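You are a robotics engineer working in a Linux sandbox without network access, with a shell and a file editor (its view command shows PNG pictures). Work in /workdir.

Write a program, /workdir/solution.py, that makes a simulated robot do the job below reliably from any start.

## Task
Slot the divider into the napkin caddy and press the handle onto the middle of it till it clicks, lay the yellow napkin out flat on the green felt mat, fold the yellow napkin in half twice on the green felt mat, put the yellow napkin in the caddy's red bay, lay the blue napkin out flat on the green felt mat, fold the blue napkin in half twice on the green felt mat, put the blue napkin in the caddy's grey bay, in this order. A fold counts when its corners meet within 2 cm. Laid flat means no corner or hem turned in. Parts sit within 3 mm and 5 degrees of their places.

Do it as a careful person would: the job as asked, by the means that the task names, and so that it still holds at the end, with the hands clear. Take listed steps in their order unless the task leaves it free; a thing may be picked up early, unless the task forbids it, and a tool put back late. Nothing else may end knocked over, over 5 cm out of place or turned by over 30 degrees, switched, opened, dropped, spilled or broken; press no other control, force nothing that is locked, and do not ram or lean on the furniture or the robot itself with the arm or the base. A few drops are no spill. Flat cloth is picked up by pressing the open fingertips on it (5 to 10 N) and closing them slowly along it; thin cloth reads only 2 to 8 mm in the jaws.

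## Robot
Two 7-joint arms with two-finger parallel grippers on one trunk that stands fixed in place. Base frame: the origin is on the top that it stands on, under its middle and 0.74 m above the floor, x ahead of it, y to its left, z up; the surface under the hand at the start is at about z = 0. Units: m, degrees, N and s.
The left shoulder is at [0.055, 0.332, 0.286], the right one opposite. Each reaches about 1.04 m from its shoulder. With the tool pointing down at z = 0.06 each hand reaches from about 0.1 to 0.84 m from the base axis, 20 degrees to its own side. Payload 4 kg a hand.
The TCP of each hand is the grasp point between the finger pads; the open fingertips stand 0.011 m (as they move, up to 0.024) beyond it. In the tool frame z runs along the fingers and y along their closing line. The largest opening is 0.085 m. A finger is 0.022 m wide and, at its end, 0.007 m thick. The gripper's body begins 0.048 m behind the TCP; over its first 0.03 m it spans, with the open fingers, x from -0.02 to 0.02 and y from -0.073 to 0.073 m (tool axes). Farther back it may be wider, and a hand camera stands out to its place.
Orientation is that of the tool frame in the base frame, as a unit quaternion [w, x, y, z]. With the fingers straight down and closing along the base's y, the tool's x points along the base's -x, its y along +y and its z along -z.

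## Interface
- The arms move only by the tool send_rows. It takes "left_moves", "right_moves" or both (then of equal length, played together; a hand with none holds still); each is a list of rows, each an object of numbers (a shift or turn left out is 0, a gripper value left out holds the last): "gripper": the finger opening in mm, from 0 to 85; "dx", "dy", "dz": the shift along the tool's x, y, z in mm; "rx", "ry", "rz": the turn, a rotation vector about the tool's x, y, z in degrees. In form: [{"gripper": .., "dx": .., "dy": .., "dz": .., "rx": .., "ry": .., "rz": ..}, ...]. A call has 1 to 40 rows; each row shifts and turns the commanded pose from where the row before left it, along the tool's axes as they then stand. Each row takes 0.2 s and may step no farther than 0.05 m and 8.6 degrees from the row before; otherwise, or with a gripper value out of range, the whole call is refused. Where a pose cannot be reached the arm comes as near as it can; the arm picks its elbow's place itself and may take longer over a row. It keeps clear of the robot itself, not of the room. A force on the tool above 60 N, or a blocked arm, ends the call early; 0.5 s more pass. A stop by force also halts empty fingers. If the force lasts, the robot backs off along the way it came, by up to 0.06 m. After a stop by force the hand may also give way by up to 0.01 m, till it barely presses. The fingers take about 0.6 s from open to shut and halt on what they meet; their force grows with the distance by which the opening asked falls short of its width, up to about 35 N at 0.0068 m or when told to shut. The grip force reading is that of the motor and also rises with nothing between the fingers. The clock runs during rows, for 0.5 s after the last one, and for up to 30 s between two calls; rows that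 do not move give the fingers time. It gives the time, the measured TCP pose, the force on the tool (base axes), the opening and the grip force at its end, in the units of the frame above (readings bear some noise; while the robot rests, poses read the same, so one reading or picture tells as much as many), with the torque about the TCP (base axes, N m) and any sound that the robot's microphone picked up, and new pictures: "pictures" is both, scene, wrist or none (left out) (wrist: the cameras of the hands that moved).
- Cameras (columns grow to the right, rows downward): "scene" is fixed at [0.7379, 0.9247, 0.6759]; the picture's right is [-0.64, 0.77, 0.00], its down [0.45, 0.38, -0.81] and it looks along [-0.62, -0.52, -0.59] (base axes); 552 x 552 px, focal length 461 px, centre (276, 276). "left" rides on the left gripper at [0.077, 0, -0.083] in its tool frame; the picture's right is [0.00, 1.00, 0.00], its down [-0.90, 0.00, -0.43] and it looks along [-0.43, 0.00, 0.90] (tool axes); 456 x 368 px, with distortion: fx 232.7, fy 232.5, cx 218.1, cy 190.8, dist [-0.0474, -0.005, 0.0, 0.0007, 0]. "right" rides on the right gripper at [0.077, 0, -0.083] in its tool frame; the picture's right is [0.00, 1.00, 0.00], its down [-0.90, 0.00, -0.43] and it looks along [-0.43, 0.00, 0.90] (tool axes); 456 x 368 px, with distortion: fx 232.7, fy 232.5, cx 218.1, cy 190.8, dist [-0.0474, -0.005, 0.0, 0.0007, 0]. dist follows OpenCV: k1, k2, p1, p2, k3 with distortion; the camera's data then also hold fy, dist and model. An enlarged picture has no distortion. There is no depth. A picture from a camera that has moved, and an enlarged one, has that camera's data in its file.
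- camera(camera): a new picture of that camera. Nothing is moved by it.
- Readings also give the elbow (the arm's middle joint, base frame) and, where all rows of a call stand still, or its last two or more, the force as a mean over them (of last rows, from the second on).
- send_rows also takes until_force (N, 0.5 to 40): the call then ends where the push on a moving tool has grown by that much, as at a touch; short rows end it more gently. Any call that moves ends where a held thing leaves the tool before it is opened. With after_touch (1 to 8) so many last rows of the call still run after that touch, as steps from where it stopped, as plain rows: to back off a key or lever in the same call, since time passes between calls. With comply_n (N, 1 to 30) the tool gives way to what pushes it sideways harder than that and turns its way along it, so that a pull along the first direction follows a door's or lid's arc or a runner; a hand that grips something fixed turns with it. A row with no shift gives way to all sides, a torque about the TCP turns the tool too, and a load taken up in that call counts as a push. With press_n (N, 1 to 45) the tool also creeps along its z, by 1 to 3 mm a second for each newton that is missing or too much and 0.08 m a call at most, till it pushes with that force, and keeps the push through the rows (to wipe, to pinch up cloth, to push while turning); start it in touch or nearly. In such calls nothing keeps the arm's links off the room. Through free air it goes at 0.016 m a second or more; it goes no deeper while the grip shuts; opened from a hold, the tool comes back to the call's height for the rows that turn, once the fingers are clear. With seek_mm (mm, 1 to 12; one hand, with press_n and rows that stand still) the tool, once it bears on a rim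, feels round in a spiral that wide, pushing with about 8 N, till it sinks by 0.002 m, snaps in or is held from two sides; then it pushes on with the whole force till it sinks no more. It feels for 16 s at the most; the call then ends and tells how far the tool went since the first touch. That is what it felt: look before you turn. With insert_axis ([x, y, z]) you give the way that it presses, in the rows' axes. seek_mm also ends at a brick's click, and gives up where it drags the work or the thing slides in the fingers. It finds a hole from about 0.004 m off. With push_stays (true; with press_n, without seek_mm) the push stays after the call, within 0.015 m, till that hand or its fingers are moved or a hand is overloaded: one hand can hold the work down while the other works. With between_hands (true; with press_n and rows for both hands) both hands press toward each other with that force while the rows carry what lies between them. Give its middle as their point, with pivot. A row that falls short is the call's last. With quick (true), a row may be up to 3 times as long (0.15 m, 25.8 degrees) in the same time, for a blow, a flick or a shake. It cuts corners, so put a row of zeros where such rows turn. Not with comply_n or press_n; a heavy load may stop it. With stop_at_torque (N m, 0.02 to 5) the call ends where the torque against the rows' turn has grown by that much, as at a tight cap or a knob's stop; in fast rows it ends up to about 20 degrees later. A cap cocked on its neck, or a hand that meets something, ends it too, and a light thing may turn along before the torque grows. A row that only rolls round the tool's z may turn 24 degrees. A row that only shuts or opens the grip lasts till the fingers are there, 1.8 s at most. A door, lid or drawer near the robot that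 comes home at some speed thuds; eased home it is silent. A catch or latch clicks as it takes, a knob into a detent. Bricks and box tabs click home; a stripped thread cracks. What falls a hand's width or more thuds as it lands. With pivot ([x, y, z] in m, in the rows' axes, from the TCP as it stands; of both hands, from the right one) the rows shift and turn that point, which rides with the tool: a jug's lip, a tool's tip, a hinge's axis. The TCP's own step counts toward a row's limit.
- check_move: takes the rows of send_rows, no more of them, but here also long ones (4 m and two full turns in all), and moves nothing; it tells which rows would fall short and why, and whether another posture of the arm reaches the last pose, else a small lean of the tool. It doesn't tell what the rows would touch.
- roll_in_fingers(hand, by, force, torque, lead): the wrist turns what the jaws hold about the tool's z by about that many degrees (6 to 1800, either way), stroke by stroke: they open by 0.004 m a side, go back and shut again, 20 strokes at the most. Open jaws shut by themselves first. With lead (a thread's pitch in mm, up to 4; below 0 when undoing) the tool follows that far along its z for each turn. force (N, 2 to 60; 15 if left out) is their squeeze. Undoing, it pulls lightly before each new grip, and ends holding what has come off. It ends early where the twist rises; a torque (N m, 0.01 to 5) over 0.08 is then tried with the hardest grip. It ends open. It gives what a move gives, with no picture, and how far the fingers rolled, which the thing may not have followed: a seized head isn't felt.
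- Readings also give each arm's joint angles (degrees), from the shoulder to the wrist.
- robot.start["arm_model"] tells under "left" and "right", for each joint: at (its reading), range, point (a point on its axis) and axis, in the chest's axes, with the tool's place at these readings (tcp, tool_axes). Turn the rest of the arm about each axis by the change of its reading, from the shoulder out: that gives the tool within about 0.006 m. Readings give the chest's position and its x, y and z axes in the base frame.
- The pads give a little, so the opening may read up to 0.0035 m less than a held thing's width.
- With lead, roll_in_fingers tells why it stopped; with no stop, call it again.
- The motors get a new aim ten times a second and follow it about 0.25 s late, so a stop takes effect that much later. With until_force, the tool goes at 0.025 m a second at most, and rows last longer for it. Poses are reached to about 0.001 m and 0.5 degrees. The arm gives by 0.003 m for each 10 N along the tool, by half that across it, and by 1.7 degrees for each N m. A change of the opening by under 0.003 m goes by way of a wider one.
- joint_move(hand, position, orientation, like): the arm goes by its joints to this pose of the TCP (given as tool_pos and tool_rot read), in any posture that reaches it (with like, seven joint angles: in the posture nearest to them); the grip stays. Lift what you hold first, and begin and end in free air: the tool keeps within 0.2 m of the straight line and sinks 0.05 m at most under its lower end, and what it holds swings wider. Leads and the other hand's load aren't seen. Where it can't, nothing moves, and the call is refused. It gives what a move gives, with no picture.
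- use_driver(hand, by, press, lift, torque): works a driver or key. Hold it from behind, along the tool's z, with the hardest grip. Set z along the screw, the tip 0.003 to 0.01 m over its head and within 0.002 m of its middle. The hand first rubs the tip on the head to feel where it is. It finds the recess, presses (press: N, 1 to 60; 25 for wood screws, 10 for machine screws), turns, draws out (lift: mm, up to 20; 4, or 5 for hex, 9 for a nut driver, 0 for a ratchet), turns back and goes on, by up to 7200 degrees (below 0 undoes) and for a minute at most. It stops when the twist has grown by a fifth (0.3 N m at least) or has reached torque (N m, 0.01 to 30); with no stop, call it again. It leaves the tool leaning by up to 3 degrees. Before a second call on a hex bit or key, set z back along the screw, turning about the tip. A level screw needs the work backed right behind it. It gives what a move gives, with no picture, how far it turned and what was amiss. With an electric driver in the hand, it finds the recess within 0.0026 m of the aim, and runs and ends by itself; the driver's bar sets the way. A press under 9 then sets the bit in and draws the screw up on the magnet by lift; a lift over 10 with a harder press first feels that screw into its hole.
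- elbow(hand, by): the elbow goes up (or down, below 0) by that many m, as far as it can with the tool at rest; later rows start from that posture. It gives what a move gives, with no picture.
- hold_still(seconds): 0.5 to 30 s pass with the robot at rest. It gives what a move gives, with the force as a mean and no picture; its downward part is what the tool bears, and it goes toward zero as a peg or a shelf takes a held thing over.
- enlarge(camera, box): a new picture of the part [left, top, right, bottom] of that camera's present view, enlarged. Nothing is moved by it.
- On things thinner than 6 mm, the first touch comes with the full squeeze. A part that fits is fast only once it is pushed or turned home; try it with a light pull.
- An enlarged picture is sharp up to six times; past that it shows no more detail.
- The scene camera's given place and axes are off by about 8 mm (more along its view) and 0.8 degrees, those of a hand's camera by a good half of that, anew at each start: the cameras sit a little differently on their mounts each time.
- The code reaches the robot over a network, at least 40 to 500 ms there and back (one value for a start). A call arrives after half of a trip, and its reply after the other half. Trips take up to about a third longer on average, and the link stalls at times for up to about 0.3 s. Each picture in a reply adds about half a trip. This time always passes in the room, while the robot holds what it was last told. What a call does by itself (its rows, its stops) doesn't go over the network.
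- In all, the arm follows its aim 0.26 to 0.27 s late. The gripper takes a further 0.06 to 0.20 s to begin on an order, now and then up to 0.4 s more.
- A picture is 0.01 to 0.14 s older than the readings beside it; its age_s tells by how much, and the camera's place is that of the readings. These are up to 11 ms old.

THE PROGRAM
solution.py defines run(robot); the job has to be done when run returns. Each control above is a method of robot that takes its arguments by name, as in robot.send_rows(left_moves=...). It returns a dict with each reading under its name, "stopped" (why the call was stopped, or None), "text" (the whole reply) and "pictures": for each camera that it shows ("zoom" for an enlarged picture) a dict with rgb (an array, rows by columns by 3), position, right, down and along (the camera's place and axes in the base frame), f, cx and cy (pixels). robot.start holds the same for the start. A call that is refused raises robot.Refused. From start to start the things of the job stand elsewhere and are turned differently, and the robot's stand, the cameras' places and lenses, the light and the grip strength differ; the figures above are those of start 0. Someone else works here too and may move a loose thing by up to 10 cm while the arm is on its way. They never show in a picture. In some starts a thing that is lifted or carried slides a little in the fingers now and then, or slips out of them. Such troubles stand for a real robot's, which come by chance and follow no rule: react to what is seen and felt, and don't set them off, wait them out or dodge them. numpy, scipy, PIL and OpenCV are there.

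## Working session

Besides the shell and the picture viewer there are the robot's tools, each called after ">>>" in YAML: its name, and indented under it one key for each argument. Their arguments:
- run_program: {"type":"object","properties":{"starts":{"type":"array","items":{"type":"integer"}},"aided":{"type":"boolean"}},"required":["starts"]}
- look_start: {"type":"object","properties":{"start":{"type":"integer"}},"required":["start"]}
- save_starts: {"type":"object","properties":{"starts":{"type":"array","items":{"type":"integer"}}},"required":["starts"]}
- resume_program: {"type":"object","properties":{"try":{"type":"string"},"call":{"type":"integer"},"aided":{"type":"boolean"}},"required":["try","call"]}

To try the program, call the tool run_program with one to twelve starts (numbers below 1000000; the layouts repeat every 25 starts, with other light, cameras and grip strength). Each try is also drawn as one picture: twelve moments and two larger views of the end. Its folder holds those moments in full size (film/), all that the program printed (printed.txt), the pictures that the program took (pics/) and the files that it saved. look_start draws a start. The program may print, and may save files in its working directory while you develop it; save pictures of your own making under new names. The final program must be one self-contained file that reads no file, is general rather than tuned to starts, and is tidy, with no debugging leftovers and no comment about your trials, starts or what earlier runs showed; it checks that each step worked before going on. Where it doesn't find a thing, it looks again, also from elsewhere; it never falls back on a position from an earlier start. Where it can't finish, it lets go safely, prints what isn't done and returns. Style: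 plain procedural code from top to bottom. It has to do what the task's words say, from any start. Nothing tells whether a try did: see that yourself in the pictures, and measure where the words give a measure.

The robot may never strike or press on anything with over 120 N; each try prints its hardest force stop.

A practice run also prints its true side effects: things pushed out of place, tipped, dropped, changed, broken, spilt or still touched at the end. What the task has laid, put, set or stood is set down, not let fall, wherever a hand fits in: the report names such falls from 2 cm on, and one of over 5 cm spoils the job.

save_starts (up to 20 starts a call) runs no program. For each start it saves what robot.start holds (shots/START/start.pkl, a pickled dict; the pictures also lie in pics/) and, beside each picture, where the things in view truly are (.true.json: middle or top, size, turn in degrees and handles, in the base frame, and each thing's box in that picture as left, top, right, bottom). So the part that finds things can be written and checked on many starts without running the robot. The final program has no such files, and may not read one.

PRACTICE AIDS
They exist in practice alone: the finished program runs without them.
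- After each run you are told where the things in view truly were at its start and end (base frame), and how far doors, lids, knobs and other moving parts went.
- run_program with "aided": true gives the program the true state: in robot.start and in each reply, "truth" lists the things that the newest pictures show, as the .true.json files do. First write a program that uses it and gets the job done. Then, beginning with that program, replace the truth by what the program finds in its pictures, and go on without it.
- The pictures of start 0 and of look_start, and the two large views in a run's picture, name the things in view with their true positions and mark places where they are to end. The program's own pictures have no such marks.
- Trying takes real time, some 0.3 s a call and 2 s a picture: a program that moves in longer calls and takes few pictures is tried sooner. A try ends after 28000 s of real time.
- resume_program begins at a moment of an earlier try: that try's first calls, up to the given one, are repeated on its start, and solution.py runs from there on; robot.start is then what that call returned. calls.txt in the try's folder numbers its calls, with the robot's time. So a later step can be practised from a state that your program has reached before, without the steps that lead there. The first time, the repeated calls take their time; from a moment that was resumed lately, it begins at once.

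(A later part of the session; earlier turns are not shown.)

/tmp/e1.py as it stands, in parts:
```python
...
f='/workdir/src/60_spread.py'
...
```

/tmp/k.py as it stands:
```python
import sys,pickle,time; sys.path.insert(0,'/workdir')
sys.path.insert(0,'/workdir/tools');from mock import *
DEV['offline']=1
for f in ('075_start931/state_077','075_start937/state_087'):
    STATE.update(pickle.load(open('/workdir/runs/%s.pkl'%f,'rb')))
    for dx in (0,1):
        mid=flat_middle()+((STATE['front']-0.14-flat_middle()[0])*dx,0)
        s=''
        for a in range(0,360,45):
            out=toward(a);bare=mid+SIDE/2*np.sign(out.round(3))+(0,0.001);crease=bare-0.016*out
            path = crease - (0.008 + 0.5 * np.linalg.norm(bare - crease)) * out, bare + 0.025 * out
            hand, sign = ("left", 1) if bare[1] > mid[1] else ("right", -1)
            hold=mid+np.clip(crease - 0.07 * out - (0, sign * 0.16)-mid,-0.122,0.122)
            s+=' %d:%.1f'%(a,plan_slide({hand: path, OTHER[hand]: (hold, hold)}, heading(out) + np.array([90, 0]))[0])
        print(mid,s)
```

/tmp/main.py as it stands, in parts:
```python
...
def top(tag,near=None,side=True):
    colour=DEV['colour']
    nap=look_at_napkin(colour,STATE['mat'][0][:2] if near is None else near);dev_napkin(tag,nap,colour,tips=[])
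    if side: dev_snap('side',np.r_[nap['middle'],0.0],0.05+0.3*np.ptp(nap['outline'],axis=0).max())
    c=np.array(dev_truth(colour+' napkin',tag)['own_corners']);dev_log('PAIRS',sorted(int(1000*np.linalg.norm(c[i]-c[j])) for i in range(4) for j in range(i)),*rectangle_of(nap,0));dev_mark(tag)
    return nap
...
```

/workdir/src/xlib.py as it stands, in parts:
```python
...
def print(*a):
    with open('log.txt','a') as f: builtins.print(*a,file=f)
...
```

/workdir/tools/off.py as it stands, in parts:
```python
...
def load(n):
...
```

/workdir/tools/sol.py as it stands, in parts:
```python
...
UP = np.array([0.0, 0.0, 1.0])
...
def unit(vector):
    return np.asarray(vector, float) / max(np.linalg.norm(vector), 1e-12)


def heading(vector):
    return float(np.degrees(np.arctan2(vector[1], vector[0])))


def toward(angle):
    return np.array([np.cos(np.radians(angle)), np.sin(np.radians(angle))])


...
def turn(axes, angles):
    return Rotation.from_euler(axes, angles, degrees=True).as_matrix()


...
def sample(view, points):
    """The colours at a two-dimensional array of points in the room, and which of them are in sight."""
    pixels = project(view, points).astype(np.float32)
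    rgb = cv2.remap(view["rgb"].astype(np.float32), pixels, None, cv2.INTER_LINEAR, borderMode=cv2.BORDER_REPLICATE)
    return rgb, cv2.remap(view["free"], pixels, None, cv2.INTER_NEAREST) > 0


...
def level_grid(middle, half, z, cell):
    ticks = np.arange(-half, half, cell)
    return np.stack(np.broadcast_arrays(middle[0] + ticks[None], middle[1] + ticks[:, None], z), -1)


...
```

```bash
cd /workdir; cat src/20_vision.py; cat /tmp/v1.py; cat exp/k.py
```

```text
# ---------------------------------------------------------------- seeing

# Colours as ranges of log(red / green) and log(blue / green).
COLOURS = {
    "yellow": ((0.05, 0.45), (-2.5, -0.68)), "blue": ((-0.75, -0.1), (0.1, 0.7)),
    "felt": ((-0.45, -0.11), (-0.36, -0.06)), "table": ((-0.07, 0.18), (-0.3, -0.02)), "teal": ((-2, -0.55), (-0.25, 0.08)),
    "red": ((0.58, 1.3), (-0.4, 0.1)), "wood": ((0.18, 0.6), (-1.2, -0.38)), "brown": ((0.15, 0.53), (-0.42, -0.1))}
FELT = np.array([46.0, 59.0, 47.5])


def balanced(rgb, camera):
    return np.clip(np.round(rgb * STATE["gain"][camera]), 0, 255).astype(np.uint8)


def view_of(picture, camera):
    """A picture with its camera's data; for a hand's camera also the pixels that the fingers leave free."""
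    view = {"camera": camera, "rgb": balanced(picture["rgb"], camera), "given_pos": np.array(picture["position"]),
            "given_axes": np.array([picture["right"], picture["down"], picture["along"]]),
            "f": np.array([picture["f"], picture.get("fy", picture["f"])]),
            "centre": np.array([picture["cx"], picture["cy"]]) - 0.5, "dist": np.array(picture.get("dist", [0.0] * 5))}
    view["pos"], view["axes"] = mounted(view, STATE["mount"][camera])
    view["free"] = np.ones(view["rgb"].shape[:2], np.uint8)
    if camera in HANDS:
        rot = view["given_axes"].T @ CAMERA_AXES
        view["tool"] = view["given_pos"] - rot @ CAMERA_AT, rot
        jaw = opening(camera) / 2
        end = TCP_TO_TIP + 0.002 - 0.013 * (jaw / 0.0425) ** 2
        boxes = [(0.013, (jaw - 0.002, jaw + 0.016), (-0.03, end)), (0.021, (jaw - 0.002, jaw + 0.036), (-0.04, end - 0.036)),
                 (0.021, (0, 0.075), (-0.07, -0.045))]
        for side in (1, -1):
            for half, ys, zs in boxes:
                box = np.array([[x, side * y, z] for x in (-half, half) for y in ys for z in zs])
                outline = project(dict(view, dist=np.zeros(5)), view["tool"][0] + box @ rot.T)
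                cv2.fillConvexPoly(view["free"], cv2.convexHull(outline.round().astype(np.int32)), 0)
    return view


def mounted(view, error):
    """A camera's place and axes, corrected by its mounting error (shift and turn in its own axes)."""
    axes = view["given_axes"]
    return view["given_pos"] + error[:3] @ axes, Rotation.from_rotvec(error[3:]).as_matrix() @ axes


def project(view, points):
    local = (np.asarray(points) - view["pos"]) @ view["axes"].T
    xy = np.clip(local[..., :2] / np.maximum(local[..., 2:], 1e-3), -1.8, 1.8)
    k1, k2, p1, p2, _ = view["dist"]
    x, y, r2 = xy[..., 0], xy[..., 1], np.minimum((xy ** 2).sum(-1), 3)
    radial = 1 + k1 * r2 + k2 * r2 ** 2
    bent = np.stack([x * radial + 2 * p1 * x * y + p2 * (r2 + 2 * x * x), y * radial + p1 * (r2 + 2 * y * y) + 2 * p2 * x * y], -1)
    return bent * view["f"] + view["centre"]


def rays(view, pixels):
    xy = ((np.reshape(pixels, (-1, 1, 2)) - view["centre"]) / view["f"]).astype(float)
    xy = cv2.undistortPoints(xy, np.eye(3), view["dist"])[:, 0]
    return np.c_[xy, np.ones(len(xy))] @ view["axes"]


def on_level(view, pixels, z):
    d = rays(view, pixels)
    return view["pos"] + d * ((z - view["pos"][2]) / d[:, 2])[:, None]


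def sample(view, points):
    """The colours at a two-dimensional array of points in the room, and which of them are in sight."""
    pixels = project(view, points).astype(np.float32)
    rgb = cv2.remap(view["rgb"].astype(np.float32), pixels, None, cv2.INTER_LINEAR, borderMode=cv2.BORDER_REPLICATE)
    return rgb, cv2.remap(view["free"], pixels, None, cv2.INTER_NEAREST) > 0


def outline_mask(view, points):
    """The pixels that the convex body round these points covers."""
    return cv2.fillConvexPoly(np.zeros_like(view["free"]), cv2.convexHull(project(view, points).round().astype(np.int32)), 1)


def level_grid(middle, half, z, cell):
    ticks = np.arange(-half, half, cell)
    return np.stack(np.broadcast_arrays(middle[0] + ticks[None], middle[1] + ticks[:, None], z), -1)


def chroma(rgb):
    log = np.log(np.asarray(rgb, np.float32) + 4)
    return log[..., 0] - log[..., 1], log[..., 2] - log[..., 1]


def coloured(rgb, name):
    (red, blue), (reds, blues) = chroma(rgb), COLOURS[name]
    return (red > reds[0]) & (red < reds[1]) & (blue > blues[0]) & (blue < blues[1]) & (np.max(rgb, -1) > 16)


def disc(radius):
    return cv2.getStructuringElement(cv2.MORPH_ELLIPSE, (2 * radius + 1, 2 * radius + 1))


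def opened(mask, radius):
    return cv2.morphologyEx(mask.astype(np.uint8), cv2.MORPH_OPEN, disc(radius)) > 0


def closed(mask, radius):
    return cv2.morphologyEx(mask.astype(np.uint8), cv2.MORPH_CLOSE, disc(radius)) > 0


def largest(mask):
    labels, count = ndimage.label(mask)
    return labels == 1 + np.argmax(np.bincount(labels.ravel())[1:]) if count else mask


def snapshot(camera):
    view = view_of(STATE["robot"].camera(camera=camera)["pictures"][camera], camera)
    dev_view(view)  # DEV
    return view


def close_up(camera, points):
    """An enlarged picture of the part of a camera's view that holds these points."""
    lens = STATE["lens"][camera]
    if camera in HANDS:
        pos, rot = measured(camera)
        lens = dict(lens, given_pos=pos + rot @ CAMERA_AT, given_axes=CAMERA_AXES @ rot.T)
    lens["pos"], lens["axes"] = mounted(lens, STATE["mount"][camera])
    size = np.array(lens["rgb"].shape[1::-1])
    pixels = project(lens, np.reshape(points, (-1, 3)))
    low = np.clip(pixels.min(0), 0, size - 40)
    high = np.clip(pixels.max(0), low + 40, size)
    box = [int(v) for v in (*low, *high)]
    view = view_of(STATE["robot"].enlarge(camera=camera, box=box)["pictures"]["zoom"], camera)
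    dev_view(view)  # DEV
    return view


def square_round(middle, half, z):
    return np.array([[middle[0] + a * half, middle[1] + b * half, z] for a in (-1, 1) for b in (-1, 1)])


def viewpoint(hand, target, height, yaw=None, other=None):
    """A stance from which the hand's camera looks down on a point from about this height, past its fingers."""
    stances, costs = [], []
    for heading_ in range(-180, 180, 15):
        for slant, side in [(0, 0)] + [(s, a) for s in (8, 16, 26, 38) for a in range(0, 360, 45)]:
            s = stance((0, 0), 0, heading_, 11 * toward(heading_) + slant * toward(side))
            stances.append(s)
            costs.append(slant / 12 + (0 if yaw is None else abs(wrap(heading_ - yaw)) / 20))
    stances = np.array(stances)
    pos, rot = pose_of(stances)
    sight = rot @ [-np.sin(np.radians(11)), 0, np.cos(np.radians(11))]
    stances[:, :3] = np.r_[target[:2], 0] - height * sight - (pos + rot @ CAMERA_AT)
    return easiest(hand, stances, np.where(stances[:, 2] > 0.09, costs, np.inf), other)


def find_shape(view, layers, near, half, period=360, cell=0.003):
    """The place and turn at which a pattern of colours fits the picture best, as a pose, and its score.

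    Each layer is (colour, height, rectangles). A rectangle is (x, y, half length, half width, weight)
    and covers those before it.
    """
    size = max(np.hypot(abs(x) + a, abs(y) + b) for _, _, rectangles in layers for x, y, a, b, _ in rectangles)
    masks = []
    for colour, z, _ in layers:
        rgb, seen = sample(view, level_grid(near, half + size, z, cell))
        masks.append((coloured(cv2.GaussianBlur(rgb, (0, 0), 0.6), colour) & seen).astype(np.float32))
    best = None, -np.inf
    for angle in range(0, period, 3):
        local = level_grid((0, 0), size, 0, cell) @ turn("z", angle)
        total, most = 0, 0
        for mask, (_, _, rectangles) in zip(masks, layers):
            pattern = np.zeros(local.shape[:2], np.float32)
            for x, y, a, b, weight in rectangles:
                pattern[(np.abs(local[..., 0] - x) < a) & (np.abs(local[..., 1] - y) < b)] = weight
            total, most = total + cv2.matchTemplate(mask, pattern, cv2.TM_CCORR), most + pattern[pattern > 0].sum()
        _, score, _, at = cv2.minMaxLoc(total / most)
        if score > best[1]:
            best = (np.r_[np.asarray(near[:2]) - half + np.array(at) * cell, 0], turn("z", angle)), score
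    return best


def find_edge(view, start, end, outward, is_edge, reach):
    """Pixels on a colour step near the line from start to end, and how many were looked for.

    is_edge(inner, outer) tells from the colours on both sides whether a step is the wanted one.
    """
    count = int(np.clip(np.linalg.norm(end - start) / 0.004, 10, 40))
    points = np.linspace(start, end, count)
    pixels = project(view, points)
    along = project(view, points + 0.001 * unit(end - start)) - pixels
    across = along[:, ::-1] * [1, -1] / np.maximum(np.linalg.norm(along, axis=1), 1e-9)[:, None]
    across *= np.sign(((project(view, points + 0.001 * outward) - pixels) * across).sum(1))[:, None]
    span = min(reach * view["f"][0] / np.linalg.norm(points[count // 2] - view["pos"]), 120) + 5
    ticks = np.arange(-span, span, 0.25)
    grid = (pixels[:, None] + ticks[None, :, None] * across[:, None]).astype(np.float32)
    rgb = cv2.remap(cv2.GaussianBlur(view["rgb"].astype(np.float32), (0, 0), 0.7), grid, None, cv2.INTER_LINEAR)
    free = ndimage.minimum_filter1d(cv2.remap(view["free"], grid, None, cv2.INTER_NEAREST), 29, axis=1)[:, 12:-12]
    slope = np.linalg.norm(rgb[:, 14:-10] - rgb[:, 10:-14], axis=2)
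    peak = (slope >= ndimage.maximum_filter1d(slope, 13, axis=1)) & is_edge(rgb[:, :-24], rgb[:, 24:]) & (free > 0)
    found = []
    for i in range(count):
        k = int(np.argmax(slope[i] * peak[i]))
        if peak[i, k] and 4 <= k < slope.shape[1] - 4:
            weights = np.maximum(slope[i, k - 4:k + 5] - 0.6 * slope[i, k], 0)
            found.append(pixels[i] + across[i] * (weights @ ticks[k + 8:k + 17]) / max(weights.sum(), 1e-9))
    return np.reshape(found, (-1, 2)), count


def box_outline(half, eye, is_edge):
    """The edges (start, end, outward, is_edge) that outline a box as seen from a point, all in the box's axes."""
    edges, axes = [], np.eye(3)
    for i, j, k in ((0, 1, 2), (1, 2, 0), (2, 0, 1)):
        for a, b in ((1, 1), (1, -1), (-1, 1), (-1, -1)):
            if (a * eye[i] > half[i]) != (b * eye[j] > half[j]) and half[k] > 0.008:
                outward, along = a * axes[i] + b * axes[j], axes[k] * (half[k] - 0.004)
                edges.append((outward * half - along, outward * half + along, outward, is_edge))
    return edges


def fit_things(views, things, reaches, calibrate=False):
    """Adjust the poses of things till their edges agree with the pictures; with calibrate, the cameras' mounts too.

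    A thing is (edges_of, pose, freedom): edges_of(eye) lists its edges in its own axes, and freedom tells how far
    it may shift and turn in them. Gives each thing's pose with the share of its edges that was found in place.
    """
    cameras = list(STATE["mount"]) if calibrate else []
    spread = np.array([np.r_[free[:3], np.radians(free[3:])] for _, _, free in things]
                      + [[0.008] * 3 + [0.014] * 3 if c == "scene" else [0.004] * 3 + [0.008] * 3 for c in cameras])

    def poses_of(x):
        change = np.zeros(spread.shape)
        change[spread > 0] = x * spread[spread > 0]
        STATE["mount"].update(zip(cameras, change[len(things):]))
        for view in views:
            view["pos"], view["axes"] = mounted(view, STATE["mount"][view["camera"]])
        return [joined(pose, (c[:3], Rotation.from_rotvec(c[3:]).as_matrix())) for (_, pose, _), c in zip(things, change)]

    def misses(poses):
        for index, view, line, sights, _ in seen:
            start, end = poses[index][0] + line @ poses[index][1].T - view["pos"]
            yield sights @ view["axes"] @ unit(np.cross(start, end)) * min(view["f"][0], 700)

    x = np.array([np.zeros(6)] * len(things) + [STATE["mount"][c] for c in cameras])[spread > 0] / spread[spread > 0]
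    for reach in reaches:
        seen = []
        for index, (middle, axes) in enumerate(poses_of(x)):
            for view in views:
                for start, end, outward, is_edge in things[index][0]((view["pos"] - middle) @ axes):
                    pixels, count = find_edge(view, middle + axes @ start, middle + axes @ end, axes @ outward, is_edge, reach)
                    sights = rays(view, pixels) @ view["axes"].T if len(pixels) > 2 else np.zeros((0, 3))
                    seen.append((index, view, np.array([start, end]), sights / np.linalg.norm(sights, axis=1)[:, None], count))
        x = least_squares(lambda x: np.concatenate([*misses(poses_of(x)), 0.3 * x]), x, f_scale=0.5, max_nfev=25,
                          loss="soft_l1" if reach == reaches[0] else "cauchy").x
    poses, tally = poses_of(x), np.zeros((len(things), 2))
    for entry, miss in zip(seen, misses(poses)):
        tally[entry[0]] += (np.abs(miss) < 1.2).sum(), entry[4]
    DEV["seen"] = seen, list(misses(poses))  # DEV
    return list(zip(poses, tally[:, 0] / np.maximum(tally[:, 1], 1)))


import sys; sys.path.insert(0,'/workdir/tools')
from f5 import *
def relief(views,point,middle):
    grid=level_grid((point+middle)/2,0.07,0.0,0.0007);levels=np.arange(-0.006,0.055,0.002);fits=[]
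    blur=lambda a,s:cv2.GaussianBlur(a,(0,0),s)
    for z in levels:
        a,b=(np.clip(blur(g,0.7)-blur(g,3),-0.03,0.03) for g in (np.log(sample(v,grid+z*UP)[0].max(-1)+5) for v in views))
        fits.append(blur(a*b,4)/np.sqrt(blur(a*a,4)*blur(b*b,4)+1e-12))
    return grid,levels[np.argmax(fits,0)],np.max(fits,0)
ims=[]
for r in sorted(glob.glob('/workdir/runs/097*')):
    for m in re.finditer(r'STEREO (\S+) (\S+) (\[.*\])',open(r+'/log.txt').read()):
        V=[pickle.load(open(r+'/v/%s.pkl'%m.group(i),'rb')) for i in (1,2)];p=np.array(eval(m.group(3)))
        name=min(('yellow napkin','blue napkin'),key=lambda k:np.linalg.norm(np.array(V[1]['truth'][k]['own_corners'])[:,:2]-p,axis=1).min())
        t=V[1]['truth'][name];c=np.array(t['own_corners']);c=c[np.linalg.norm(c[:,:2]-p,axis=1)<0.05];mid=p+0.095*unit(np.array(t['centre'][:2])-p)
        grid,h,fit=relief(V,p,mid);u=(grid[...,:2]-p)*np.sign(mid-p);near=(u.max(-1)<0.02)&(u.min(-1)>0.0)&(fit>0.7);body=(u.min(-1)>0.03)&(fit>0.7)
        print(r[-4:],m.group(1)[:3],(1000*c[:,2]).astype(int),'fit %.2f n%d body %.0f'%(np.median(fit[u.min(-1)>0.03]),near.sum(),1000*np.median(h[body])),(1000*np.percentile(np.r_[0,h[near]],(50,80,90,97))).round(),end=' ; ')
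        im=cv2.applyColorMap(np.clip(h*6000,0,255).astype(np.uint8),cv2.COLORMAP_JET)*(fit>0.7)[...,None];a=np.clip(sample(V[1],grid+0.008*UP)[0]*1.3,0,255).astype(np.uint8)[:,:,::-1].copy()
        cv2.putText(a,'%s z%d'%(r[-4:],1000*c[:,2].max()),(40,100),0,0.5,(255,0,255));ims.append(np.hstack([a,im]))
ims+=[ims[0]*0]*(-len(ims)%5)
cv2.imwrite('view/a.png',cv2.resize(np.vstack([np.hstack(ims[i:i+5]) for i in range(0,len(ims),5)]),None,fx=0.78,fy=0.78))
_ff=first_fold
def run(robot):
    robot=DevRobot(robot);DEV['cap']=1230;begin(robot)
    try:
        succeeds(survey);t=DEV['truth']['caddy handle'];c=t['centre'];g=bay_of('blue')[0]
        try:
            w=fit_ways({'left':[stance(c,z,t['yaw']) for z in (0.12,0.01,0.12)]+[stance(g,z,t['yaw']) for z in (0.12,0.052,0.13)]},[(0,10,0)]*6)[1]
            travel({'left':w['left'][0]},grip=45,settle=0);move(stages(w,1,2),step=0.025);set_grip(['left'],0);move(stages(w,2,5));let_go(stages(w,5),45)
        except Exception: dev_error();clear_hands()
        STATE['fitted']=2;note_caddy(STATE['caddy'])
        for colour in NAPKINS: fold_and_stow(colour)
    except Exception: dev_error()
def dev_snap(*a,**k): pass
def dev_overhang(colour): return []
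_ss=stripe_shift
def stripe_shift(napkin,square):
    c=np.array(DEV['truth'][DEV['colour']+' napkin']['own_corners']);p=c[c[:,2].argmax(),:2]
    rise_at(napkin,square[np.linalg.norm(square-p,axis=1).argmin()]);return _ss(napkin,square)
```

```bash
cd /workdir; grep -n "cap" src/90_dev.py | cut -c1-220; grep -n "FLOOR *[,=]" src/30_survey.py | head -3; cat > /tmp/v2.py <<'E'
import sys; sys.path.insert(0,'/workdir/tools')
from f5 import *
out=[]
for r in sorted(glob.glob('/workdir/runs/097*')):
    for m in re.finditer(r'STEREO (\S+) (\S+) (\[.*\])',open(r+'/log.txt').read()):
        V=[pickle.load(open(r+'/v/%s.pkl'%m.group(i),'rb')) for i in (1,2)];p=np.array(eval(m.group(3)))
        name=min(('yellow napkin','blue napkin'),key=lambda k:np.linalg.norm(np.array(V[1]['truth'][k]['own_corners'])[:,:2]-p,axis=1).min())
        t=V[1]['truth'][name];c=np.array(t['own_corners']);c=c[np.linalg.norm(c[:,:2]-p,axis=1)<0.05];u=unit(np.array(t['centre'][:2])-p)
        grid=level_grid((0.02,0),0.04,0.0,0.0007)[32:-32]@turn('z',heading(u)).T+np.r_[p,0];levels=np.arange(-0.004,0.05,0.0015);fits=[]
        blur=lambda a,s:cv2.GaussianBlur(a,(0,0),s)
        for z in levels:
            a,b=(np.clip(blur(g,0.7)-blur(g,3),-0.03,0.03) for g in (np.log(sample(v,grid+z*UP)[0].max(-1)+5) for v in V))
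            fits.append(blur(a*b,3)/np.sqrt(blur(a*a,3)*blur(b*b,3)+1e-12))
        fits=np.array(fits);out.append((r[-4:],m.group(1)[:3],p,u,c,grid,fits))
        k=grid.shape[0]//2;f=fits[:,k,23:85:4];top=c[c[:,2].argmax()]
        print(r[-4:],len(c),'S%2d'%(1000*pdist(c).max(initial=0)),'xy%2d'%(1000*pdist(c[:,:2]).max(initial=0)),'z%2d d%3d e%3d |'%(1000*top[2],1000*(top[:2]-p)@u,1000*(top[:2]-p)@toward(heading(u)+90)),' '.join('%2d'%round(1000*levels[i]) if q>0.6 else ' .' for i,q in zip(f.argmax(0),f.max(0))))
pickle.dump(out,open('/tmp/v2.pkl','wb'))
E
time python3 /tmp/v2.py | sort -k2,2 -s
```

```text
43:            if time.time() - DEV["t0"] > DEV.get("cap", 1300): raise TimeoutError
8:BAY_HALF, BAY_MIDDLE, FLOOR, RIM = 0.0875, 0.0905, 0.006, 0.04
49:    pose, score = find_shape(view, [("wood", RIM, rim), ("red", FLOOR, floor)], STATE["mat"][0], 0.45, cell=0.004)
1408 1 S 0 xy 0 z19 d  9 e  7 |  . 11 14 14 14 14 14 16 17 18  3  5  5  5  8 11
1409 1 S 0 xy 0 z17 d  0 e  4 | -2  1  3  5  5 10  8  8  8  7  7  5  5  5  5  5
1412 1 S 0 xy 0 z 5 d  1 e  0 |  8  8  1  2  5  7 10 11 14 17 18 -4 -1  2  3  1
1413 1 S 0 xy 0 z20 d  9 e -5 | 11 12 16 17 14 16 10 14 17 18 22 24  1  2 -2 -1
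1415 1 S 0 xy 0 z 4 d  3 e  5 | -1 -1  1  1  1  2  3  5  8 11  1  2  2  2  3 -1
1417 1 S 0 xy 0 z12 d  5 e  0 |  3  5  2  3  5  8 10 11 14 16 18 -4 -4 -4 -4 -4
1419 1 S 0 xy 0 z13 d  2 e  3 | -1  3  5  5  3 11 11 10  8  8  8  7  7  8  8  8
1420 1 S 0 xy 0 z 5 d  2 e  0 |  3  7  7  7  7 10 11 11 11 11 11 11 10 11 10 10
1433 1 S 0 xy 0 z12 d  7 e  0 | -2 -1  5  5  2  3 10  5  5  2  2  3  3  3  3 -1
1440 1 S 0 xy 0 z 8 d  6 e -3 | 32  3  5  5  5  7  7 10 11  7  8  8  8  8 10 10
1445 1 S 0 xy 0 z11 d  0 e -1 |  5  3  5  8  8 12  3  5 16 18  3  2  2  2  3  3
1415 3 S24 xy21 z18 d  4 e  5 |  .  . 17 18 20 20 22 23 24 24 24 24 24 23 23 23
1408 4 S15 xy 9 z19 d  0 e  4 | 17 16 16 14 16 14 11 12 12 11 11 11 11 11 11 11
1408 4 S17 xy 9 z22 d  0 e  1 | 23 24 24 23 22 18 17 16 16 16 14 14 14 16 16 14
1409 4 S12 xy12 z 6 d  3 e 12 |  5  7  8  8 10 12 16 12 14 14 14 14 12 11 11 10
1409 4 S12 xy12 z 9 d  2 e 10 | 10 10 10 11 12 14 16 16 16 16 16 16 14 14 14 12
1412 4 S18 xy18 z 6 d  5 e 16 |  3  7  7  7 10 11 11 11 11 12 12 12 12 12 11 11
1413 4 S47 xy47 z19 d  4 e  0 |  3  3  7 18 18 22 12 12 11 11 10 10 10 10 10 10
1415 4 S11 xy10 z 6 d  0 e 13 |  5  7  7  7  7 10 10 10  8 10 10 10 10 10 11 11
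1417 4 S16 xy16 z 6 d  6 e 14 |  7  7  7  7 10 10 10 10 10 10 11 11 11 11 11 11
1417 4 S25 xy23 z15 d  2 e  1 | 16 18 20 18 20 23 24 26 28 28 28 28 28 26 26 24
1419 4 S18 xy18 z 9 d  0 e  1 | 11 12 12 12 14 14 14 14 16 16 14 14 14 14 12 12
1420 4 S19 xy19 z 8 d  8 e 17 | 10 12 12 12 12 12 12 12 11 11 11 11 11 10 10 10
1433 4 S17 xy 8 z19 d  4 e  3 |  3  5  5  5  5 16 18 16 12 12 12 11 11 10 10 10
1433 4 S15 xy 9 z20 d  5 e  1 | 14 16 17 18 20 20 16 14 12 12 12 11 11 11 11 10
1440 4 S 9 xy 9 z 7 d  0 e  9 |  5  5  5  5  8 10 10 10 10 10 11 11 12 12 14 14
1440 4 S14 xy13 z14 d -1 e  0 | 14 14 14 14 16 14 14 14 12 12 12 11 11 11 11 11
1445 4 S15 xy15 z 8 d  1 e  0 |  8 11 11 11 12 14 16 16 16 16 16 14 14 14 12 12
1445 4 S18 xy18 z12 d -3 e 17 |  8 10 10 10 11 14 14 14 14 12 12 12 11 11 11 11
real	0m2.012s
user	0m2.057s
sys	0m0.099s
```

```bash
cd /workdir; cat src/30_survey.py; cat src/40_caddy.py
```

```text
# ---------------------------------------------------------------- finding the mat and the caddy's parts

# Half sizes. The caddy's x points to its red bay; the divider's and the handle's z point up when they are in place.
MAT_HALF = np.array([0.183, 0.173, MAT_TOP / 2])
CADDY_HALF = np.array([0.185, 0.095, 0.02])
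DIVIDER_HALF = np.array([0.107, 0.0035, 0.035])
HANDLE_HALF = np.array([0.045, 0.011, 0.011])
BAY_HALF, BAY_MIDDLE, FLOOR, RIM = 0.0875, 0.0905, 0.006, 0.04
LYING = (0.02, 0.02, 0, 0, 0, 10)
MAT_LOOKOUTS = [(0.27, 0.4), (0.3, 0.2), (0.25, 0.6)]


def felt_ends(inner, outer):
    return coloured(inner, "felt") & coloured(outer, "table") & (outer.sum(-1) > 1.5 * inner.sum(-1))


def wood_ends(inner, outer):
    return coloured(inner, "wood") & (coloured(outer, "table") | coloured(outer, "felt") | coloured(outer, "red"))


def mat_edges(eye):
    return box_outline(MAT_HALF, eye, felt_ends)


def divider_edges(eye):
    return box_outline(DIVIDER_HALF, eye, wood_ends)


def caddy_edges(eye):
    """The caddy's outline, and the lines where its walls hide or meet the bays' floors."""
    edges, inside = box_outline(CADDY_HALF, eye, wood_ends), CADDY_HALF - 0.007
    for outward in np.array([[1, 0, 0], [-1, 0, 0], [0, 1, 0], [0, -1, 0]]):
        middle, along = outward * inside, np.cross(UP, outward) * (inside - 0.012)
        middle[2] = (RIM if (eye - middle) @ outward > 0 else FLOOR) - CADDY_HALF[2]
        edges.append((middle - along, middle + along, -outward, wood_ends))
    return edges


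def rough_mat(view):
    a, b, _ = MAT_HALF
    pose, score = find_shape(view, [("felt", MAT_TOP, [(0, 0, a + 0.03, b + 0.03, -1), (0, 0, a, b, 1)])], (0.2, 0.35), 0.35, 90, 0.005)
    return (pose[0] + MAT_HALF * UP, turn("z", wrap(heading(pose[1][:, 0]), 90))) if score > 0.4 else None


def rough_caddy(view):
    a, b, _ = CADDY_HALF
    rim = [(0, 0, a + 0.04, b + 0.04, -0.4), (0, 0, a + 0.02, b + 0.02, 0), (0, 0, a, b, 1), (0, 0, a - 0.009, b - 0.009, 0)]
    floor = [(0, 0, a + 0.03, b + 0.03, -0.3), (BAY_MIDDLE, 0, BAY_HALF, BAY_HALF, 0.3)]
    pose, score = find_shape(view, [("wood", RIM, rim), ("red", FLOOR, floor)], STATE["mat"][0], 0.45, cell=0.004)
    dev_log("rough caddy", pose[0], heading(pose[1][:, 0]), score)  # DEV
    return (pose[0] + CADDY_HALF * UP, pose[1]) if score > 0.4 else None


def table_front(views):
    """The x of the table's front edge: where, ahead of the mat, its top gives way to the yellower floor."""
    middle, found = STATE["mat"][0], []
    xs = middle[0] + np.arange(0.19, 0.32, 0.001)
    for view in (view for view in views if view["camera"] in HANDS):
        rgb, seen = sample(view, np.stack(np.broadcast_arrays(xs, middle[1] + np.linspace(-0.15, 0.1, 80)[:, None], 0.0), -1))
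        rows = seen[:, :60].all(1) & coloured(rgb[:, :10].mean(1), "table")
        if rows.sum() > 20:
            blueness = np.median(rgb[rows], 0) @ (0, -0.7, 1)
            fall = blueness[:-6] - blueness[6:]
            if fall.max() > 3:
                found.append(xs[fall.argmax()] + 0.0025)
    if len(found) < 2:
        raise Setback("the table's edge is not in sight")
    return np.median(found)


def look_down(hand, target, height, yaw=None):
    """A picture from above a point, with the other hand out of the way."""
    aside = REST[OTHER[hand]]
    travel({hand: viewpoint(hand, target, height, yaw, aside), OTHER[hand]: aside}, settle=4, grip=85)
    return snapshot(hand)


def search(rough, view, places, name):
    """Find a thing roughly in a picture, or else in pictures from above other places."""
    pose = rough(view)
    for place in places:
        if pose is None:
            pose = rough(look_down("left", place, 0.48))
    if pose is None:
        raise Setback(f"the {name} is not in sight")
    return pose


def note_caddy(pose):
    """Keep the caddy's pose, and the room that it and the parts fitted so far take up."""
    STATE["caddy"] = pose
    STATE["obstacles"] = [(pose[0] + z * UP, pose[1], np.array(half)) for z, half in (
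        (0, CADDY_HALF), (0.021, DIVIDER_HALF[[1, 0, 2]]), (0.055, HANDLE_HALF[[1, 0, 2]]))][:1 + STATE["fitted"]]


def survey():
    """Find the mat, the table's edge and the caddy, and calibrate the cameras on their edges."""
    travel(REST, grip=85)
    STATE["mount"] = dict.fromkeys(CAMERAS, np.zeros(6))
    scene = snapshot("scene")
    STATE["mat"] = from_afar = search(rough_mat, scene, MAT_LOOKOUTS, "green mat")
    middle = from_afar[0][:2]
    views = [scene] + [look_down(hand, middle + offset, height, yaw) for hand, offset, height, yaw in (
        ("right", (0, 0), 0.42, 150), ("right", (0, 0), 0.36, 70), ("right", (0.06, -0.06), 0.3, -20),
        ("left", (0.1, 0.08), 0.28, -45), ("left", (0, 0), 0.46, -90))]
    STATE["mat"] = search(rough_mat, views[-1], MAT_LOOKOUTS, "green mat")
    sights = [scene["axes"] @ unit(pose[0] - scene["pos"]) for pose in (STATE["mat"], from_afar)]
    STATE["mount"]["scene"] = np.r_[0, 0, 0, np.cross(*sights)]
    lookouts = middle + np.array([[0, 0.3], [-0.15, 0.3], [0.1, -0.2]])
    views.append(look_down("left", search(rough_caddy, scene, lookouts, "caddy")[0], 0.36, -90))
    caddy = search(rough_caddy, views[-1], lookouts, "caddy")
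    views += [look_down("left", *look) for look in ((middle + (0.05, 0.1), 0.42, 10), (caddy[0], 0.3, 90), (middle + (0.03, 0.1), 0.42, 170))]
    (mat, mat_share), (caddy, caddy_share) = fit_things(
        views, [(mat_edges, STATE["mat"], LYING), (caddy_edges, caddy, LYING)], (0.035, 0.012, 0.004), calibrate=True)
    dev_log("survey", mat[0], mat_share, caddy[0], heading(caddy[1][:, 0]), caddy_share)  # DEV
    if mat_share < 0.33 or caddy_share < 0.28:
        raise Setback("the pictures do not agree on the mat and the caddy")
    STATE["mat"] = mat
    for camera in STATE["gain"]:
        samples = [sample(view, level_grid(mat[0], 0.16, MAT_TOP, 0.005)) for view in views if view["camera"] == camera]
        STATE["gain"][camera] = FELT / np.concatenate([rgb[seen & coloured(rgb, "felt")] for rgb, seen in samples] + [[FELT]]).mean(0)
    STATE["front"] = table_front(views)
    dev_log(STATE["gain"], "front", STATE["front"] - mat[0][0])  # DEV
    note_caddy(caddy)


def begin(robot):
    start = robot.start
    STATE.clear()
    STATE.update(robot=robot, reply=start, obstacles=[], front=np.inf, fitted=0, heard="", grip=dict.fromkeys(HANDS, 85),
                 mount=dict.fromkeys(CAMERAS, np.zeros(6)), gain=dict.fromkeys(CAMERAS, 1.0))
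    STATE["shoulder"] = {hand: np.r_[start["arm_model"][hand]["point"][0][:2], 0] + start["chest position"] for hand in HANDS}
    STATE["aim"] = {hand: measured(hand) for hand in HANDS}
    STATE["lens"] = {camera: view_of(picture, camera) for camera, picture in start["pictures"].items()}


# ---------------------------------------------------------------- putting the caddy together

# The parts' places in the caddy's axes, and the tool's poses on them in their own.
DIVIDER_SEAT = np.array([0, 0, FLOOR + DIVIDER_HALF[2] - CADDY_HALF[2]]), turn("z", 90)
HANDLE_SEAT = np.array([0, 0, 0.057]), turn("z", 90)
BY_THE_END = np.array([-0.096, 0, 0]), np.array([[0, 0, 1], [0, -1, 0], [1, 0, 0]])
BY_THE_TOP = np.array([0, 0, 0.032]), np.diag([1, -1, -1])
ROUND_THE_HANDLE = np.array([0, 0, 0.016]), np.diag([1, -1, -1])
IN_ITS_PLANE = (0.02, 0, 0.02, 0, 10, 0)
HALF_TURN = np.zeros(3), turn("z", 180)


def corners_of(pose, half):
    return pose[0] + (np.array(list(np.ndindex(2, 2, 2))) * 2 - 1) * half @ pose[1].T


def across_the_width(divider):
    """The tool's pose, in the divider's axes, that grasps the lying divider from above, clear of the table and the caddy's walls."""
    def room(x):
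        fingers = divider[0] + [[x, 0, -0.046], [x, 0, 0.046]] @ divider[1].T
        return min(0.02, distance_to(fingers, [(*pose, half + 0.1 * UP) for pose, half in caddy_walls()]).min())

    down = -np.sign(divider[1][2, 1])
    return np.array([max((0, 0.02, -0.02, 0.04), key=room), -down * max(0.004, MAT_TOP + 0.0185 - divider[0][2]), 0]), turn("x", -90 * down)


def either_way(pose):
    return [stance_of(pose), stance_of(joined(pose, HALF_TURN))]


def refind_caddy(views):
    """Measure the caddy anew; look for it if it is no longer where it was."""
    (pose, share), = fit_things(views, [(caddy_edges, STATE["caddy"], LYING)], (0.008, 0.003))
    dev_log("refind", pose[0], heading(pose[1][:, 0]), share)  # DEV
    if share < 0.25 or np.linalg.norm(pose[0] - STATE["caddy"][0]) > 0.004:
        scene = snapshot("scene")
        pose = rough_caddy(scene)
        if pose is None:
            raise Setback("the caddy is not in sight")
        (pose, share), = fit_things(views + [scene], [(caddy_edges, pose, LYING)], (0.015, 0.006, 0.003))
    note_caddy(pose)


def caddy_walls():
    """The pose and the half sizes of each of the caddy's walls."""
    for outward in np.array([[1, 0, 0], [-1, 0, 0], [0, 1, 0], [0, -1, 0]]):
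        yield joined(STATE["caddy"], (outward * (CADDY_HALF - 0.0035), np.eye(3))), np.where(outward, 0.0035, CADDY_HALF)


def sift_poses(views):
    """Of many random poses of the divider, lying, leaning or standing, the one that covers most wood in every view."""
    plate = np.array([[x, 0, z] for x in np.linspace(-1, 1, 13) for z in np.linspace(-1, 1, 5)]) * DIVIDER_HALF
    evidence, seeds, dice = [], [], np.random.default_rng(0)
    caddy = corners_of(STATE["caddy"], CADDY_HALF + 0.02)
    low, high = (caddy[:, 0].min(), STATE["mat"][0][1] - 0.13), (STATE["front"] - 0.02, caddy[:, 1].max())
    for view in views:
        wood = coloured(cv2.GaussianBlur(view["rgb"], (0, 0), 0.7), "wood")
        walls = np.any([outline_mask(view, corners_of(pose, half + 0.003)) for pose, half in caddy_walls()], 0)
        spots = on_level(view, np.argwhere(wood)[:, ::-1], 0.03)
        telling = (spots[:, :2] < high).all(1) & (spots[:, :2] > low).all(1) & ~walls[wood]
        signs = np.full(wood.shape, -1.0)
        signs[wood] = telling
        evidence.append(dict(view, rgb=cv2.GaussianBlur(signs * view["free"], (0, 0), 1)))
        seeds += [*spots[telling], STATE["mat"][0]]
    guesses = np.c_[dice.choice(seeds, 20000)[:, :2], dice.uniform((0, 0, -10, -20), (0.08, 180, 10, 110), (20000, 4))]
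    for spread in 0.8 ** np.arange(16):
        axes = turn("ZYX", guesses[:, 3:])
        points = guesses[:, None, :3] + plate @ axes.transpose(0, 2, 1)
        scores = 100 * np.minimum(points[..., 2].min(1), 0)
        for view in evidence:
            sight = guesses[:, :3] - view["pos"]
            scores += np.multiply(*sample(view, points)).mean(1) * np.abs((sight * axes[:, :, 1]).sum(1)) / np.linalg.norm(sight, axis=1)
        best = guesses[np.argsort(-scores)[:60]]
        guesses = np.r_[best, np.repeat(best, 40, 0) + dice.normal(0, spread, (2400, 6)) * (0.02, 0.02, 0.015, 15, 8, 30)]
    return best[0, :3], turn("ZYX", best[0, 3:])


def rough_divider(views):
    """The divider's pose, or None. It most likely lies level on the caddy's rim or on the mat."""
    a, thick, b = DIVIDER_HALF
    guesses = [(sift_poses(views), (0.01, 0.01, 0.01, 10, 10, 10), 0)]
    for view, z, near in ((views[1], RIM, STATE["caddy"][0]), (views[-1], MAT_TOP, guesses[0][0][0])):
        pose, score = find_shape(view, [("wood", z + 2 * thick, [(0, 0, a + 0.025, b + 0.025, -0.7), (0, 0, a, b, 1)])], near, 0.15, 180)
        if score > 0.55:
            guesses.append(((pose[0] + (z + thick) * UP, pose[1] @ turn("x", 90)), IN_ITS_PLANE, 0.08))
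    fits = fit_things(views, [(divider_edges, pose, freedom) for pose, freedom, _ in guesses], (0.01, 0.005, 0.002))
    shares = [share + favour for (_, share), (_, _, favour) in zip(fits, guesses)]
    pose = fits[np.argmax(shares)][0]
    dev_log("rough divider", pose[0], pose[1][2], np.round([f[1] for f in fits], 2))  # DEV
    return pose if max(shares) > 0.33 else None


def exact_divider(view, guess):
    (pose, share), = fit_things([view], [(divider_edges, guess, IN_ITS_PLANE)], (0.008, 0.004, 0.002))
    dev_fit("divider", [view], pose, share)  # DEV
    return pose if share > 0.3 else None


def rough_handle(view):
    a, b, high = HANDLE_HALF
    pattern = [(0, 0, a + 0.02, b + 0.02, -0.4), (0, 0, a + 0.004, b + 0.004, 0), (0, 0, a - 0.002, b - 0.002, 1)]
    pose, score = find_shape(view, [("brown", FLOOR + 2 * high, pattern)], STATE["caddy"][0] - (0, 0.06, 0), 0.22, 180, 0.002)
    dev_log("rough handle", pose[0], heading(pose[1][:, 0]), score)  # DEV
    return (pose[0] + (FLOOR + high) * UP, pose[1]) if score > 0.5 else None


def exact_handle(view, guess):
    """The handle's pose from its top face against what it lies on, seen from above."""
    grid = level_grid((0, 0), 0.06, HANDLE_HALF[2] - 0.001, 0.0003)[120:-120]
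    rgb, seen = sample(view, guess[0] + grid @ guess[1].T)
    hue = sum(chroma(cv2.GaussianBlur(rgb, (0, 0), 2)))
    middle, around = (np.abs(grid[..., :2]) < HANDLE_HALF[:2] - 0.003).all(-1), np.abs(grid[..., 1]) > 0.017
    if abs(np.median(hue[middle]) - np.median(hue[around & seen])) < 0.3:
        hue = np.subtract(*chroma(cv2.GaussianBlur(rgb, (0, 0), 2)))
    alike = np.abs(hue - np.median(hue[middle])) < np.abs(hue - np.median(hue[around & seen]))
    points = grid[largest(opened(closed(alike & seen, 2), 16))][:, :2]
    dev_img("handle", np.where(alike[..., None], rgb + 40, rgb))  # DEV
    if len(points) < 1000:
        return None
    slope = np.polyfit(*points.T, 1)[0]
    size = np.sqrt(12) * (points @ turn("z", np.degrees(slope))[:2, :2]).std(0)
    pose = joined(guess, (np.r_[points.mean(0), 0], turn("z", np.degrees(slope))))
    dev_log("exact handle", size, pose[0], heading(pose[1][:, 0]))  # DEV
    return pose if np.abs(size - 2 * HANDLE_HALF[:2]).max() < 0.006 else None


def look_closely(name, pose, exact, half, height):
    """Measure a lying part from straight above. Gives its pose and that picture."""
    look_down("left", pose[0], height, heading(pose[1][:, 0] * -np.sign(pose[1][1, 0])))
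    view = close_up("left", corners_of(pose, half + 0.03))
    pose = exact(view, pose)
    if pose is None:
        raise Setback(f"the {name} is not where it was seen")
    return pose, view


def find_divider():
    """The divider's pose, with its z pointing away from the notches if it lies and upward if it stands."""
    travel(REST, grip=85, settle=3)
    views, mat, pose = [snapshot("scene")], STATE["mat"][0], None
    views.append(look_down("left", STATE["caddy"][0], 0.38, -90))
    refind_caddy(views)
    for hand, target, yaw in (("left", mat + (0, 0.12, 0), 0), ("left", mat, -90), ("right", mat, 90), ("right", mat - (0, 0.25, 0), 90)):
        if pose is None:
            views.append(look_down(hand, target, 0.44, yaw))
            pose = rough_divider(views)
    if pose is None:
        raise Setback("the divider is not in sight")
    if abs(pose[1][2, 1]) < 0.7:
        return pose if pose[1][2, 2] > 0 else (pose[0], pose[1] @ turn("y", 180))
    pose, view = look_closely("divider", pose, exact_divider, DIVIDER_HALF, 0.29)

    def contrast(side):
        points = np.array([[[end * x, 0, side * z] for x in np.linspace(0.081, 0.102, 22)] for end in (1, -1) for z in (0.023, 0.026, 0.029)])
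        return sample(view, pose[0] + DIVIDER_HALF[1] * UP + points @ pose[1].T)[0].std(1).sum()

    dev_log("notches", contrast(-1), contrast(1))  # DEV
    return pose if contrast(-1) > contrast(1) else (pose[0], pose[1] @ turn("y", 180))


def shut_on(hand, thickness, name):
    set_grip([hand], 0, wait=2)
    if not -0.0045 < opening(hand) - thickness < 0.002:
        raise Setback(f"the {hand} hand did not get hold of the {name}")


def pick_up(name, pose, exact, grasp, width, thickness):
    """Grasp a part from above with the left hand and lift it. Gives its pose in the tool's axes."""
    options = either_way(joined(pose, grasp))
    above = easiest("left", [at_height(s, 0.115) for s in options], [0, 0])
    low = min(options, key=lambda s: abs(wrap(s[3] - above[3])))
    travel({"left": above}, grip=width, settle=0)
    move({"left": [drawn_back(low, 0.04)]}, step=0.025, settle=3)
    seen = exact(snapshot("left"), pose) if exact else pose
    if seen is None or np.linalg.norm(seen[0] - pose[0]) > 0.004 or seen[1][:, 0] @ pose[1][:, 0] < 0.998:
        raise Setback(f"the {name} has been moved")
    if move({"left": [low]}, step=0.005, until_force=10):
        raise Setback(f"the fingers met something beside the {name}")
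    shut_on("left", thickness, name)
    held = joined(inverse(measured("left")), pose)
    move({"left": [drawn_back(low, 0.02)]}, step=0.01, settle=0)
    return held[0] * [1, 0, 1], held[1].round()


def turn_upright(held):
    """Pass the divider to the right hand and back, low over the mat, so that the left one holds its top edge."""
    best = np.inf, None
    for x, y, swing, tilt in ((x, y, swing, tilt) for x in (0.3, 0.34) for y in (0.34, 0.4) for swing in (90, 70) for tilt in (25, 35)):
        upright = np.array([x, y, 0.075 + 0.0013 * tilt]), turn("ZY", (swing, tilt))
        for ends, roll, right_flip, left_flip in np.ndindex(2, 2, 2, 2):
            flat = upright[0], upright[1] @ turn("x", 90 - 180 * roll)
            first = stance_of(joined(flat, inverse(joined(held, HALF_TURN) if ends else held)))
            if np.hypot(*first[4:]) > 60:
                continue
            taken, turned = (either_way(joined(pose, BY_THE_END))[right_flip] for pose in (flat, upright))
            turned[3] = taken[3] + wrap(turned[3] - taken[3])
            last = either_way(joined(upright, BY_THE_TOP))[left_flip]
            left = arm_body("left", *pose_of([first, drawn_back(first, 0.09), drawn_back(last, 0.06), last]))
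            right = arm_body("right", *pose_of([taken, (taken + turned) / 2, turned, turned]))
            ease = min(left[2].min(), right[2].min(), (gap_between(left, right).min() - 0.008) / 0.025)
            rolls = np.abs(np.diff([joints_at("left", STATE["aim"]["left"])[5], *left[3][:, 5]])).sum() + np.abs(np.diff(right[3][:, 5])).sum()
            cost = 5 * max(0, 1 - ease) + rolls / 300 + tilt / 100 + 0.3 * right_flip
            if cost < best[0]:
                best = cost, (first, taken, turned, last)
    first, taken, turned, last = best[1]
    dev_log("hand-over", best)  # DEV
    move({"left": [at_height(present("left"), 0.1)]}, settle=0)
    travel({"left": first, "right": drawn_back(taken, 0.1)}, step=0.03)
    set_grip(["right"], 55, wait=0)
    move({"right": [taken]}, step=0.02, settle=3)
    shut_on("right", 2 * DIVIDER_HALF[1], "divider")
    set_grip(["left"], 85)
    move({"left": [drawn_back(first, 0.09)]}, step=0.025, settle=0)
    move({"right": [turned]})
    travel({"left": drawn_back(last, 0.06)}, grip=40)
    move({"left": [last]}, step=0.015, settle=3)
    shut_on("left", 2 * DIVIDER_HALF[1], "divider")
    set_grip(["right"], 40)
    move({"right": [drawn_back(turned, 0.09)]}, step=0.025, settle=0)
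    return inverse(BY_THE_TOP)


def hold_over(seat, held, height, near_yaw):
    """The left hand's stance that holds a part this high over its seat."""
    options = [stance_of(joined(joined(STATE["caddy"], place), inverse(held))) for place in (seat, joined(seat, HALF_TURN))]
    return min(options, key=lambda s: abs(wrap(s[3] - near_yaw))) + np.r_[height * UP, 0, 0, 0]


def measure_divider(held, yaw):
    """Hold the divider over the felt and see how it sits between the pads."""
    shown = stance(STATE["mat"][0][:2] + (0.13, 0.03), 0.06, yaw)
    if clearance(present("left")[:3]) < 0.13:
        move({"left": [at_height(present("left"), 0.13)]}, step=0.015, settle=0)
    travel({"left": at_height(shown, 0.12), "right": REST["right"]}, step=0.03, settle=0)
    move({"left": [shown]}, step=0.02, settle=4)
    pose = joined(measured("left"), held)
    views = [close_up("scene", corners_of(pose, DIVIDER_HALF + 0.03))]
    (pose, share), = fit_things(views, [(divider_edges, pose, (0.005, 0, 0.005, 0, 3, 0))], (0.02, 0.006, 0.002))
    dev_fit("held", views, pose, share); dev_log("expected", joined(measured("left"), held)[0]); dev_truth("caddy divider")  # DEV
    return joined(inverse(measured("left")), pose) if share > 0.3 else held


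def hover(seat, held, height, yaw):
    """Hold a part over its seat, and make sure that the caddy is still where it was."""
    for _ in range(2):
        over, before = hold_over(seat, held, height, yaw), STATE["caddy"][0]
        move({"left": [at_height(present("left", over[3]), over[2] + 0.012), over + [0, 0, 0.012, 0, 0, 0], over]}, step=0.03, settle=4)
        refind_caddy([close_up("scene", corners_of(STATE["caddy"], CADDY_HALF + 0.03)), snapshot("left")])
        if np.linalg.norm(STATE["caddy"][0] - before) < 0.004:
            return
    raise Setback("the caddy does not stay in place")


def clicked():
    return "snap" in STATE["heard"] or "click" in STATE["heard"]


def divider_is_seated(seat):
    """Whether the hand has come down to its stance at the seat, or else the divider is seen to be all the way in."""
    dev_log("sunk", stance_of(measured("left"))[2] - seat[2])  # DEV
    if stance_of(measured("left"))[2] < seat[2] + 0.003:
        return True
    seated = joined(STATE["caddy"], DIVIDER_SEAT)
    views = [close_up("scene", corners_of(seated, DIVIDER_HALF + 0.03))]
    (pose, share), = fit_things(views, [(divider_edges, seated, (0.003, 0, 0.01, 0, 3, 0))], (0.02, 0.006, 0.002))
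    dev_fit("seated", views, pose, share); dev_truth("caddy divider")  # DEV
    return share > 0.25 and pose[0][2] < seated[0][2] + 0.003


def slot_divider():
    """Pick up the divider, turn it upright and lower it into the caddy's slots."""
    divider = find_divider()
    if abs(divider[1][2, 1]) >= 0.7:
        insert_divider(turn_upright(pick_up("divider", divider, exact_divider, across_the_width(divider), 85, 2 * DIVIDER_HALF[2])))
    elif np.linalg.norm(divider[0] - joined(STATE["caddy"], DIVIDER_SEAT)[0]) > 0.005:
        insert_divider(pick_up("divider", divider, None, BY_THE_TOP, 40, 2 * DIVIDER_HALF[1]))
    STATE["fitted"] = 1
    note_caddy(STATE["caddy"])


def insert_divider(held):
    """Lower the upright divider into the slots; where it catches, feel for them, or draw it out and aim anew."""
    yaw = easiest("left", [hold_over(DIVIDER_SEAT, held, 0.06, yaw) for yaw in (90, -90)], [0, 0], REST["right"])[3]
    for _ in range(3):
        held = measure_divider(held, yaw)
        hover(DIVIDER_SEAT, held, 0.052, yaw)
        seat = hold_over(DIVIDER_SEAT, held, 0, yaw)
        move({"left": [at_height(seat, seat[2] + 0.039)]}, step=0.01, settle=3)
        move({"left": [at_height(seat, seat[2] - 0.003)]}, step=0.003, until_force=8)
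        for push in ({"press_n": 12}, {"press_n": 15, "seek_mm": 5}, None):
            if divider_is_seated(seat):
                set_grip(["left"], 30)
                move({"left": [at_height(present("left"), 0.13)]}, step=0.025, settle=0)
                return
            if push:
                send({"left": [{"dz": 0.0}] * 4}, **push)
        if shift(["left"], 0.04 * UP, step=0.004, until_force=3.5):
            raise Setback("the divider is wedged in the caddy")
    measure_divider(held, yaw)
    raise Setback("the divider does not sink into its slots")


def press_handle():
    """Set the handle on the divider and press, easing it along the edge till it clicks into the middle."""
    middle = STATE["caddy"][0]
    handle = search(rough_handle, look_down("left", middle, 0.36, -90), [middle, STATE["mat"][0]], "handle")
    handle, _ = look_closely("handle", handle, exact_handle, HANDLE_HALF, 0.25)
    held = pick_up("handle", handle, exact_handle, ROUND_THE_HANDLE, 42, 2 * HANDLE_HALF[1])
    move({"left": [at_height(present("left"), 0.11)]}, step=0.03, settle=0)
    high = easiest("left", [hold_over(HANDLE_SEAT, held, 0.042, yaw) for yaw in (90, -90)], [0, 0])
    if abs(wrap(high[3] - present("left")[3])) > 40:
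        travel({"left": at_height(high, 0.12)}, settle=0)
    hover(HANDLE_SEAT, held, 0.03, high[3])
    seat = hold_over(HANDLE_SEAT, held, 0, high[3])
    move({"left": [at_height(seat, seat[2] + 0.02)]}, step=0.01, settle=3)
    STATE["heard"] = ""
    move({"left": [at_height(seat, seat[2] - 0.003)]}, step=0.002, until_force=6)
    if not clicked() and stance_of(measured("left"))[2] > seat[2] + 0.006:
        send({"left": [{"dz": 0.0}] * 3}, press_n=10, seek_mm=3)
    send({"left": [{"dz": 0.0}] * 5}, press_n=11)
    for nudge in np.repeat([1.5, -1.5] * 3, [3, 7, 10, 13, 18, 24]):
        if not clicked():
            send({"left": [{"dx": float(nudge)}] + [{"dz": 0.0}] * 2}, press_n=11)
    dev_snap("pressed", seat[:3], 0.08); dev_truth("caddy handle")  # DEV
    if not clicked():
        beside = np.r_[(STATE["caddy"][0] + BAY_MIDDLE * STATE["caddy"][1][:, 0])[:2], 0.12, seat[3:]]
        move({"left": [at_height(present("left", seat[3]), 0.12), beside]}, step=0.015)
        raise Setback("the handle does not click")
    set_grip(["left"], 42)
    move({"left": [at_height(present("left"), 0.14)]}, step=0.025, settle=0)
    STATE["fitted"] = 2
    note_caddy(STATE["caddy"])
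```

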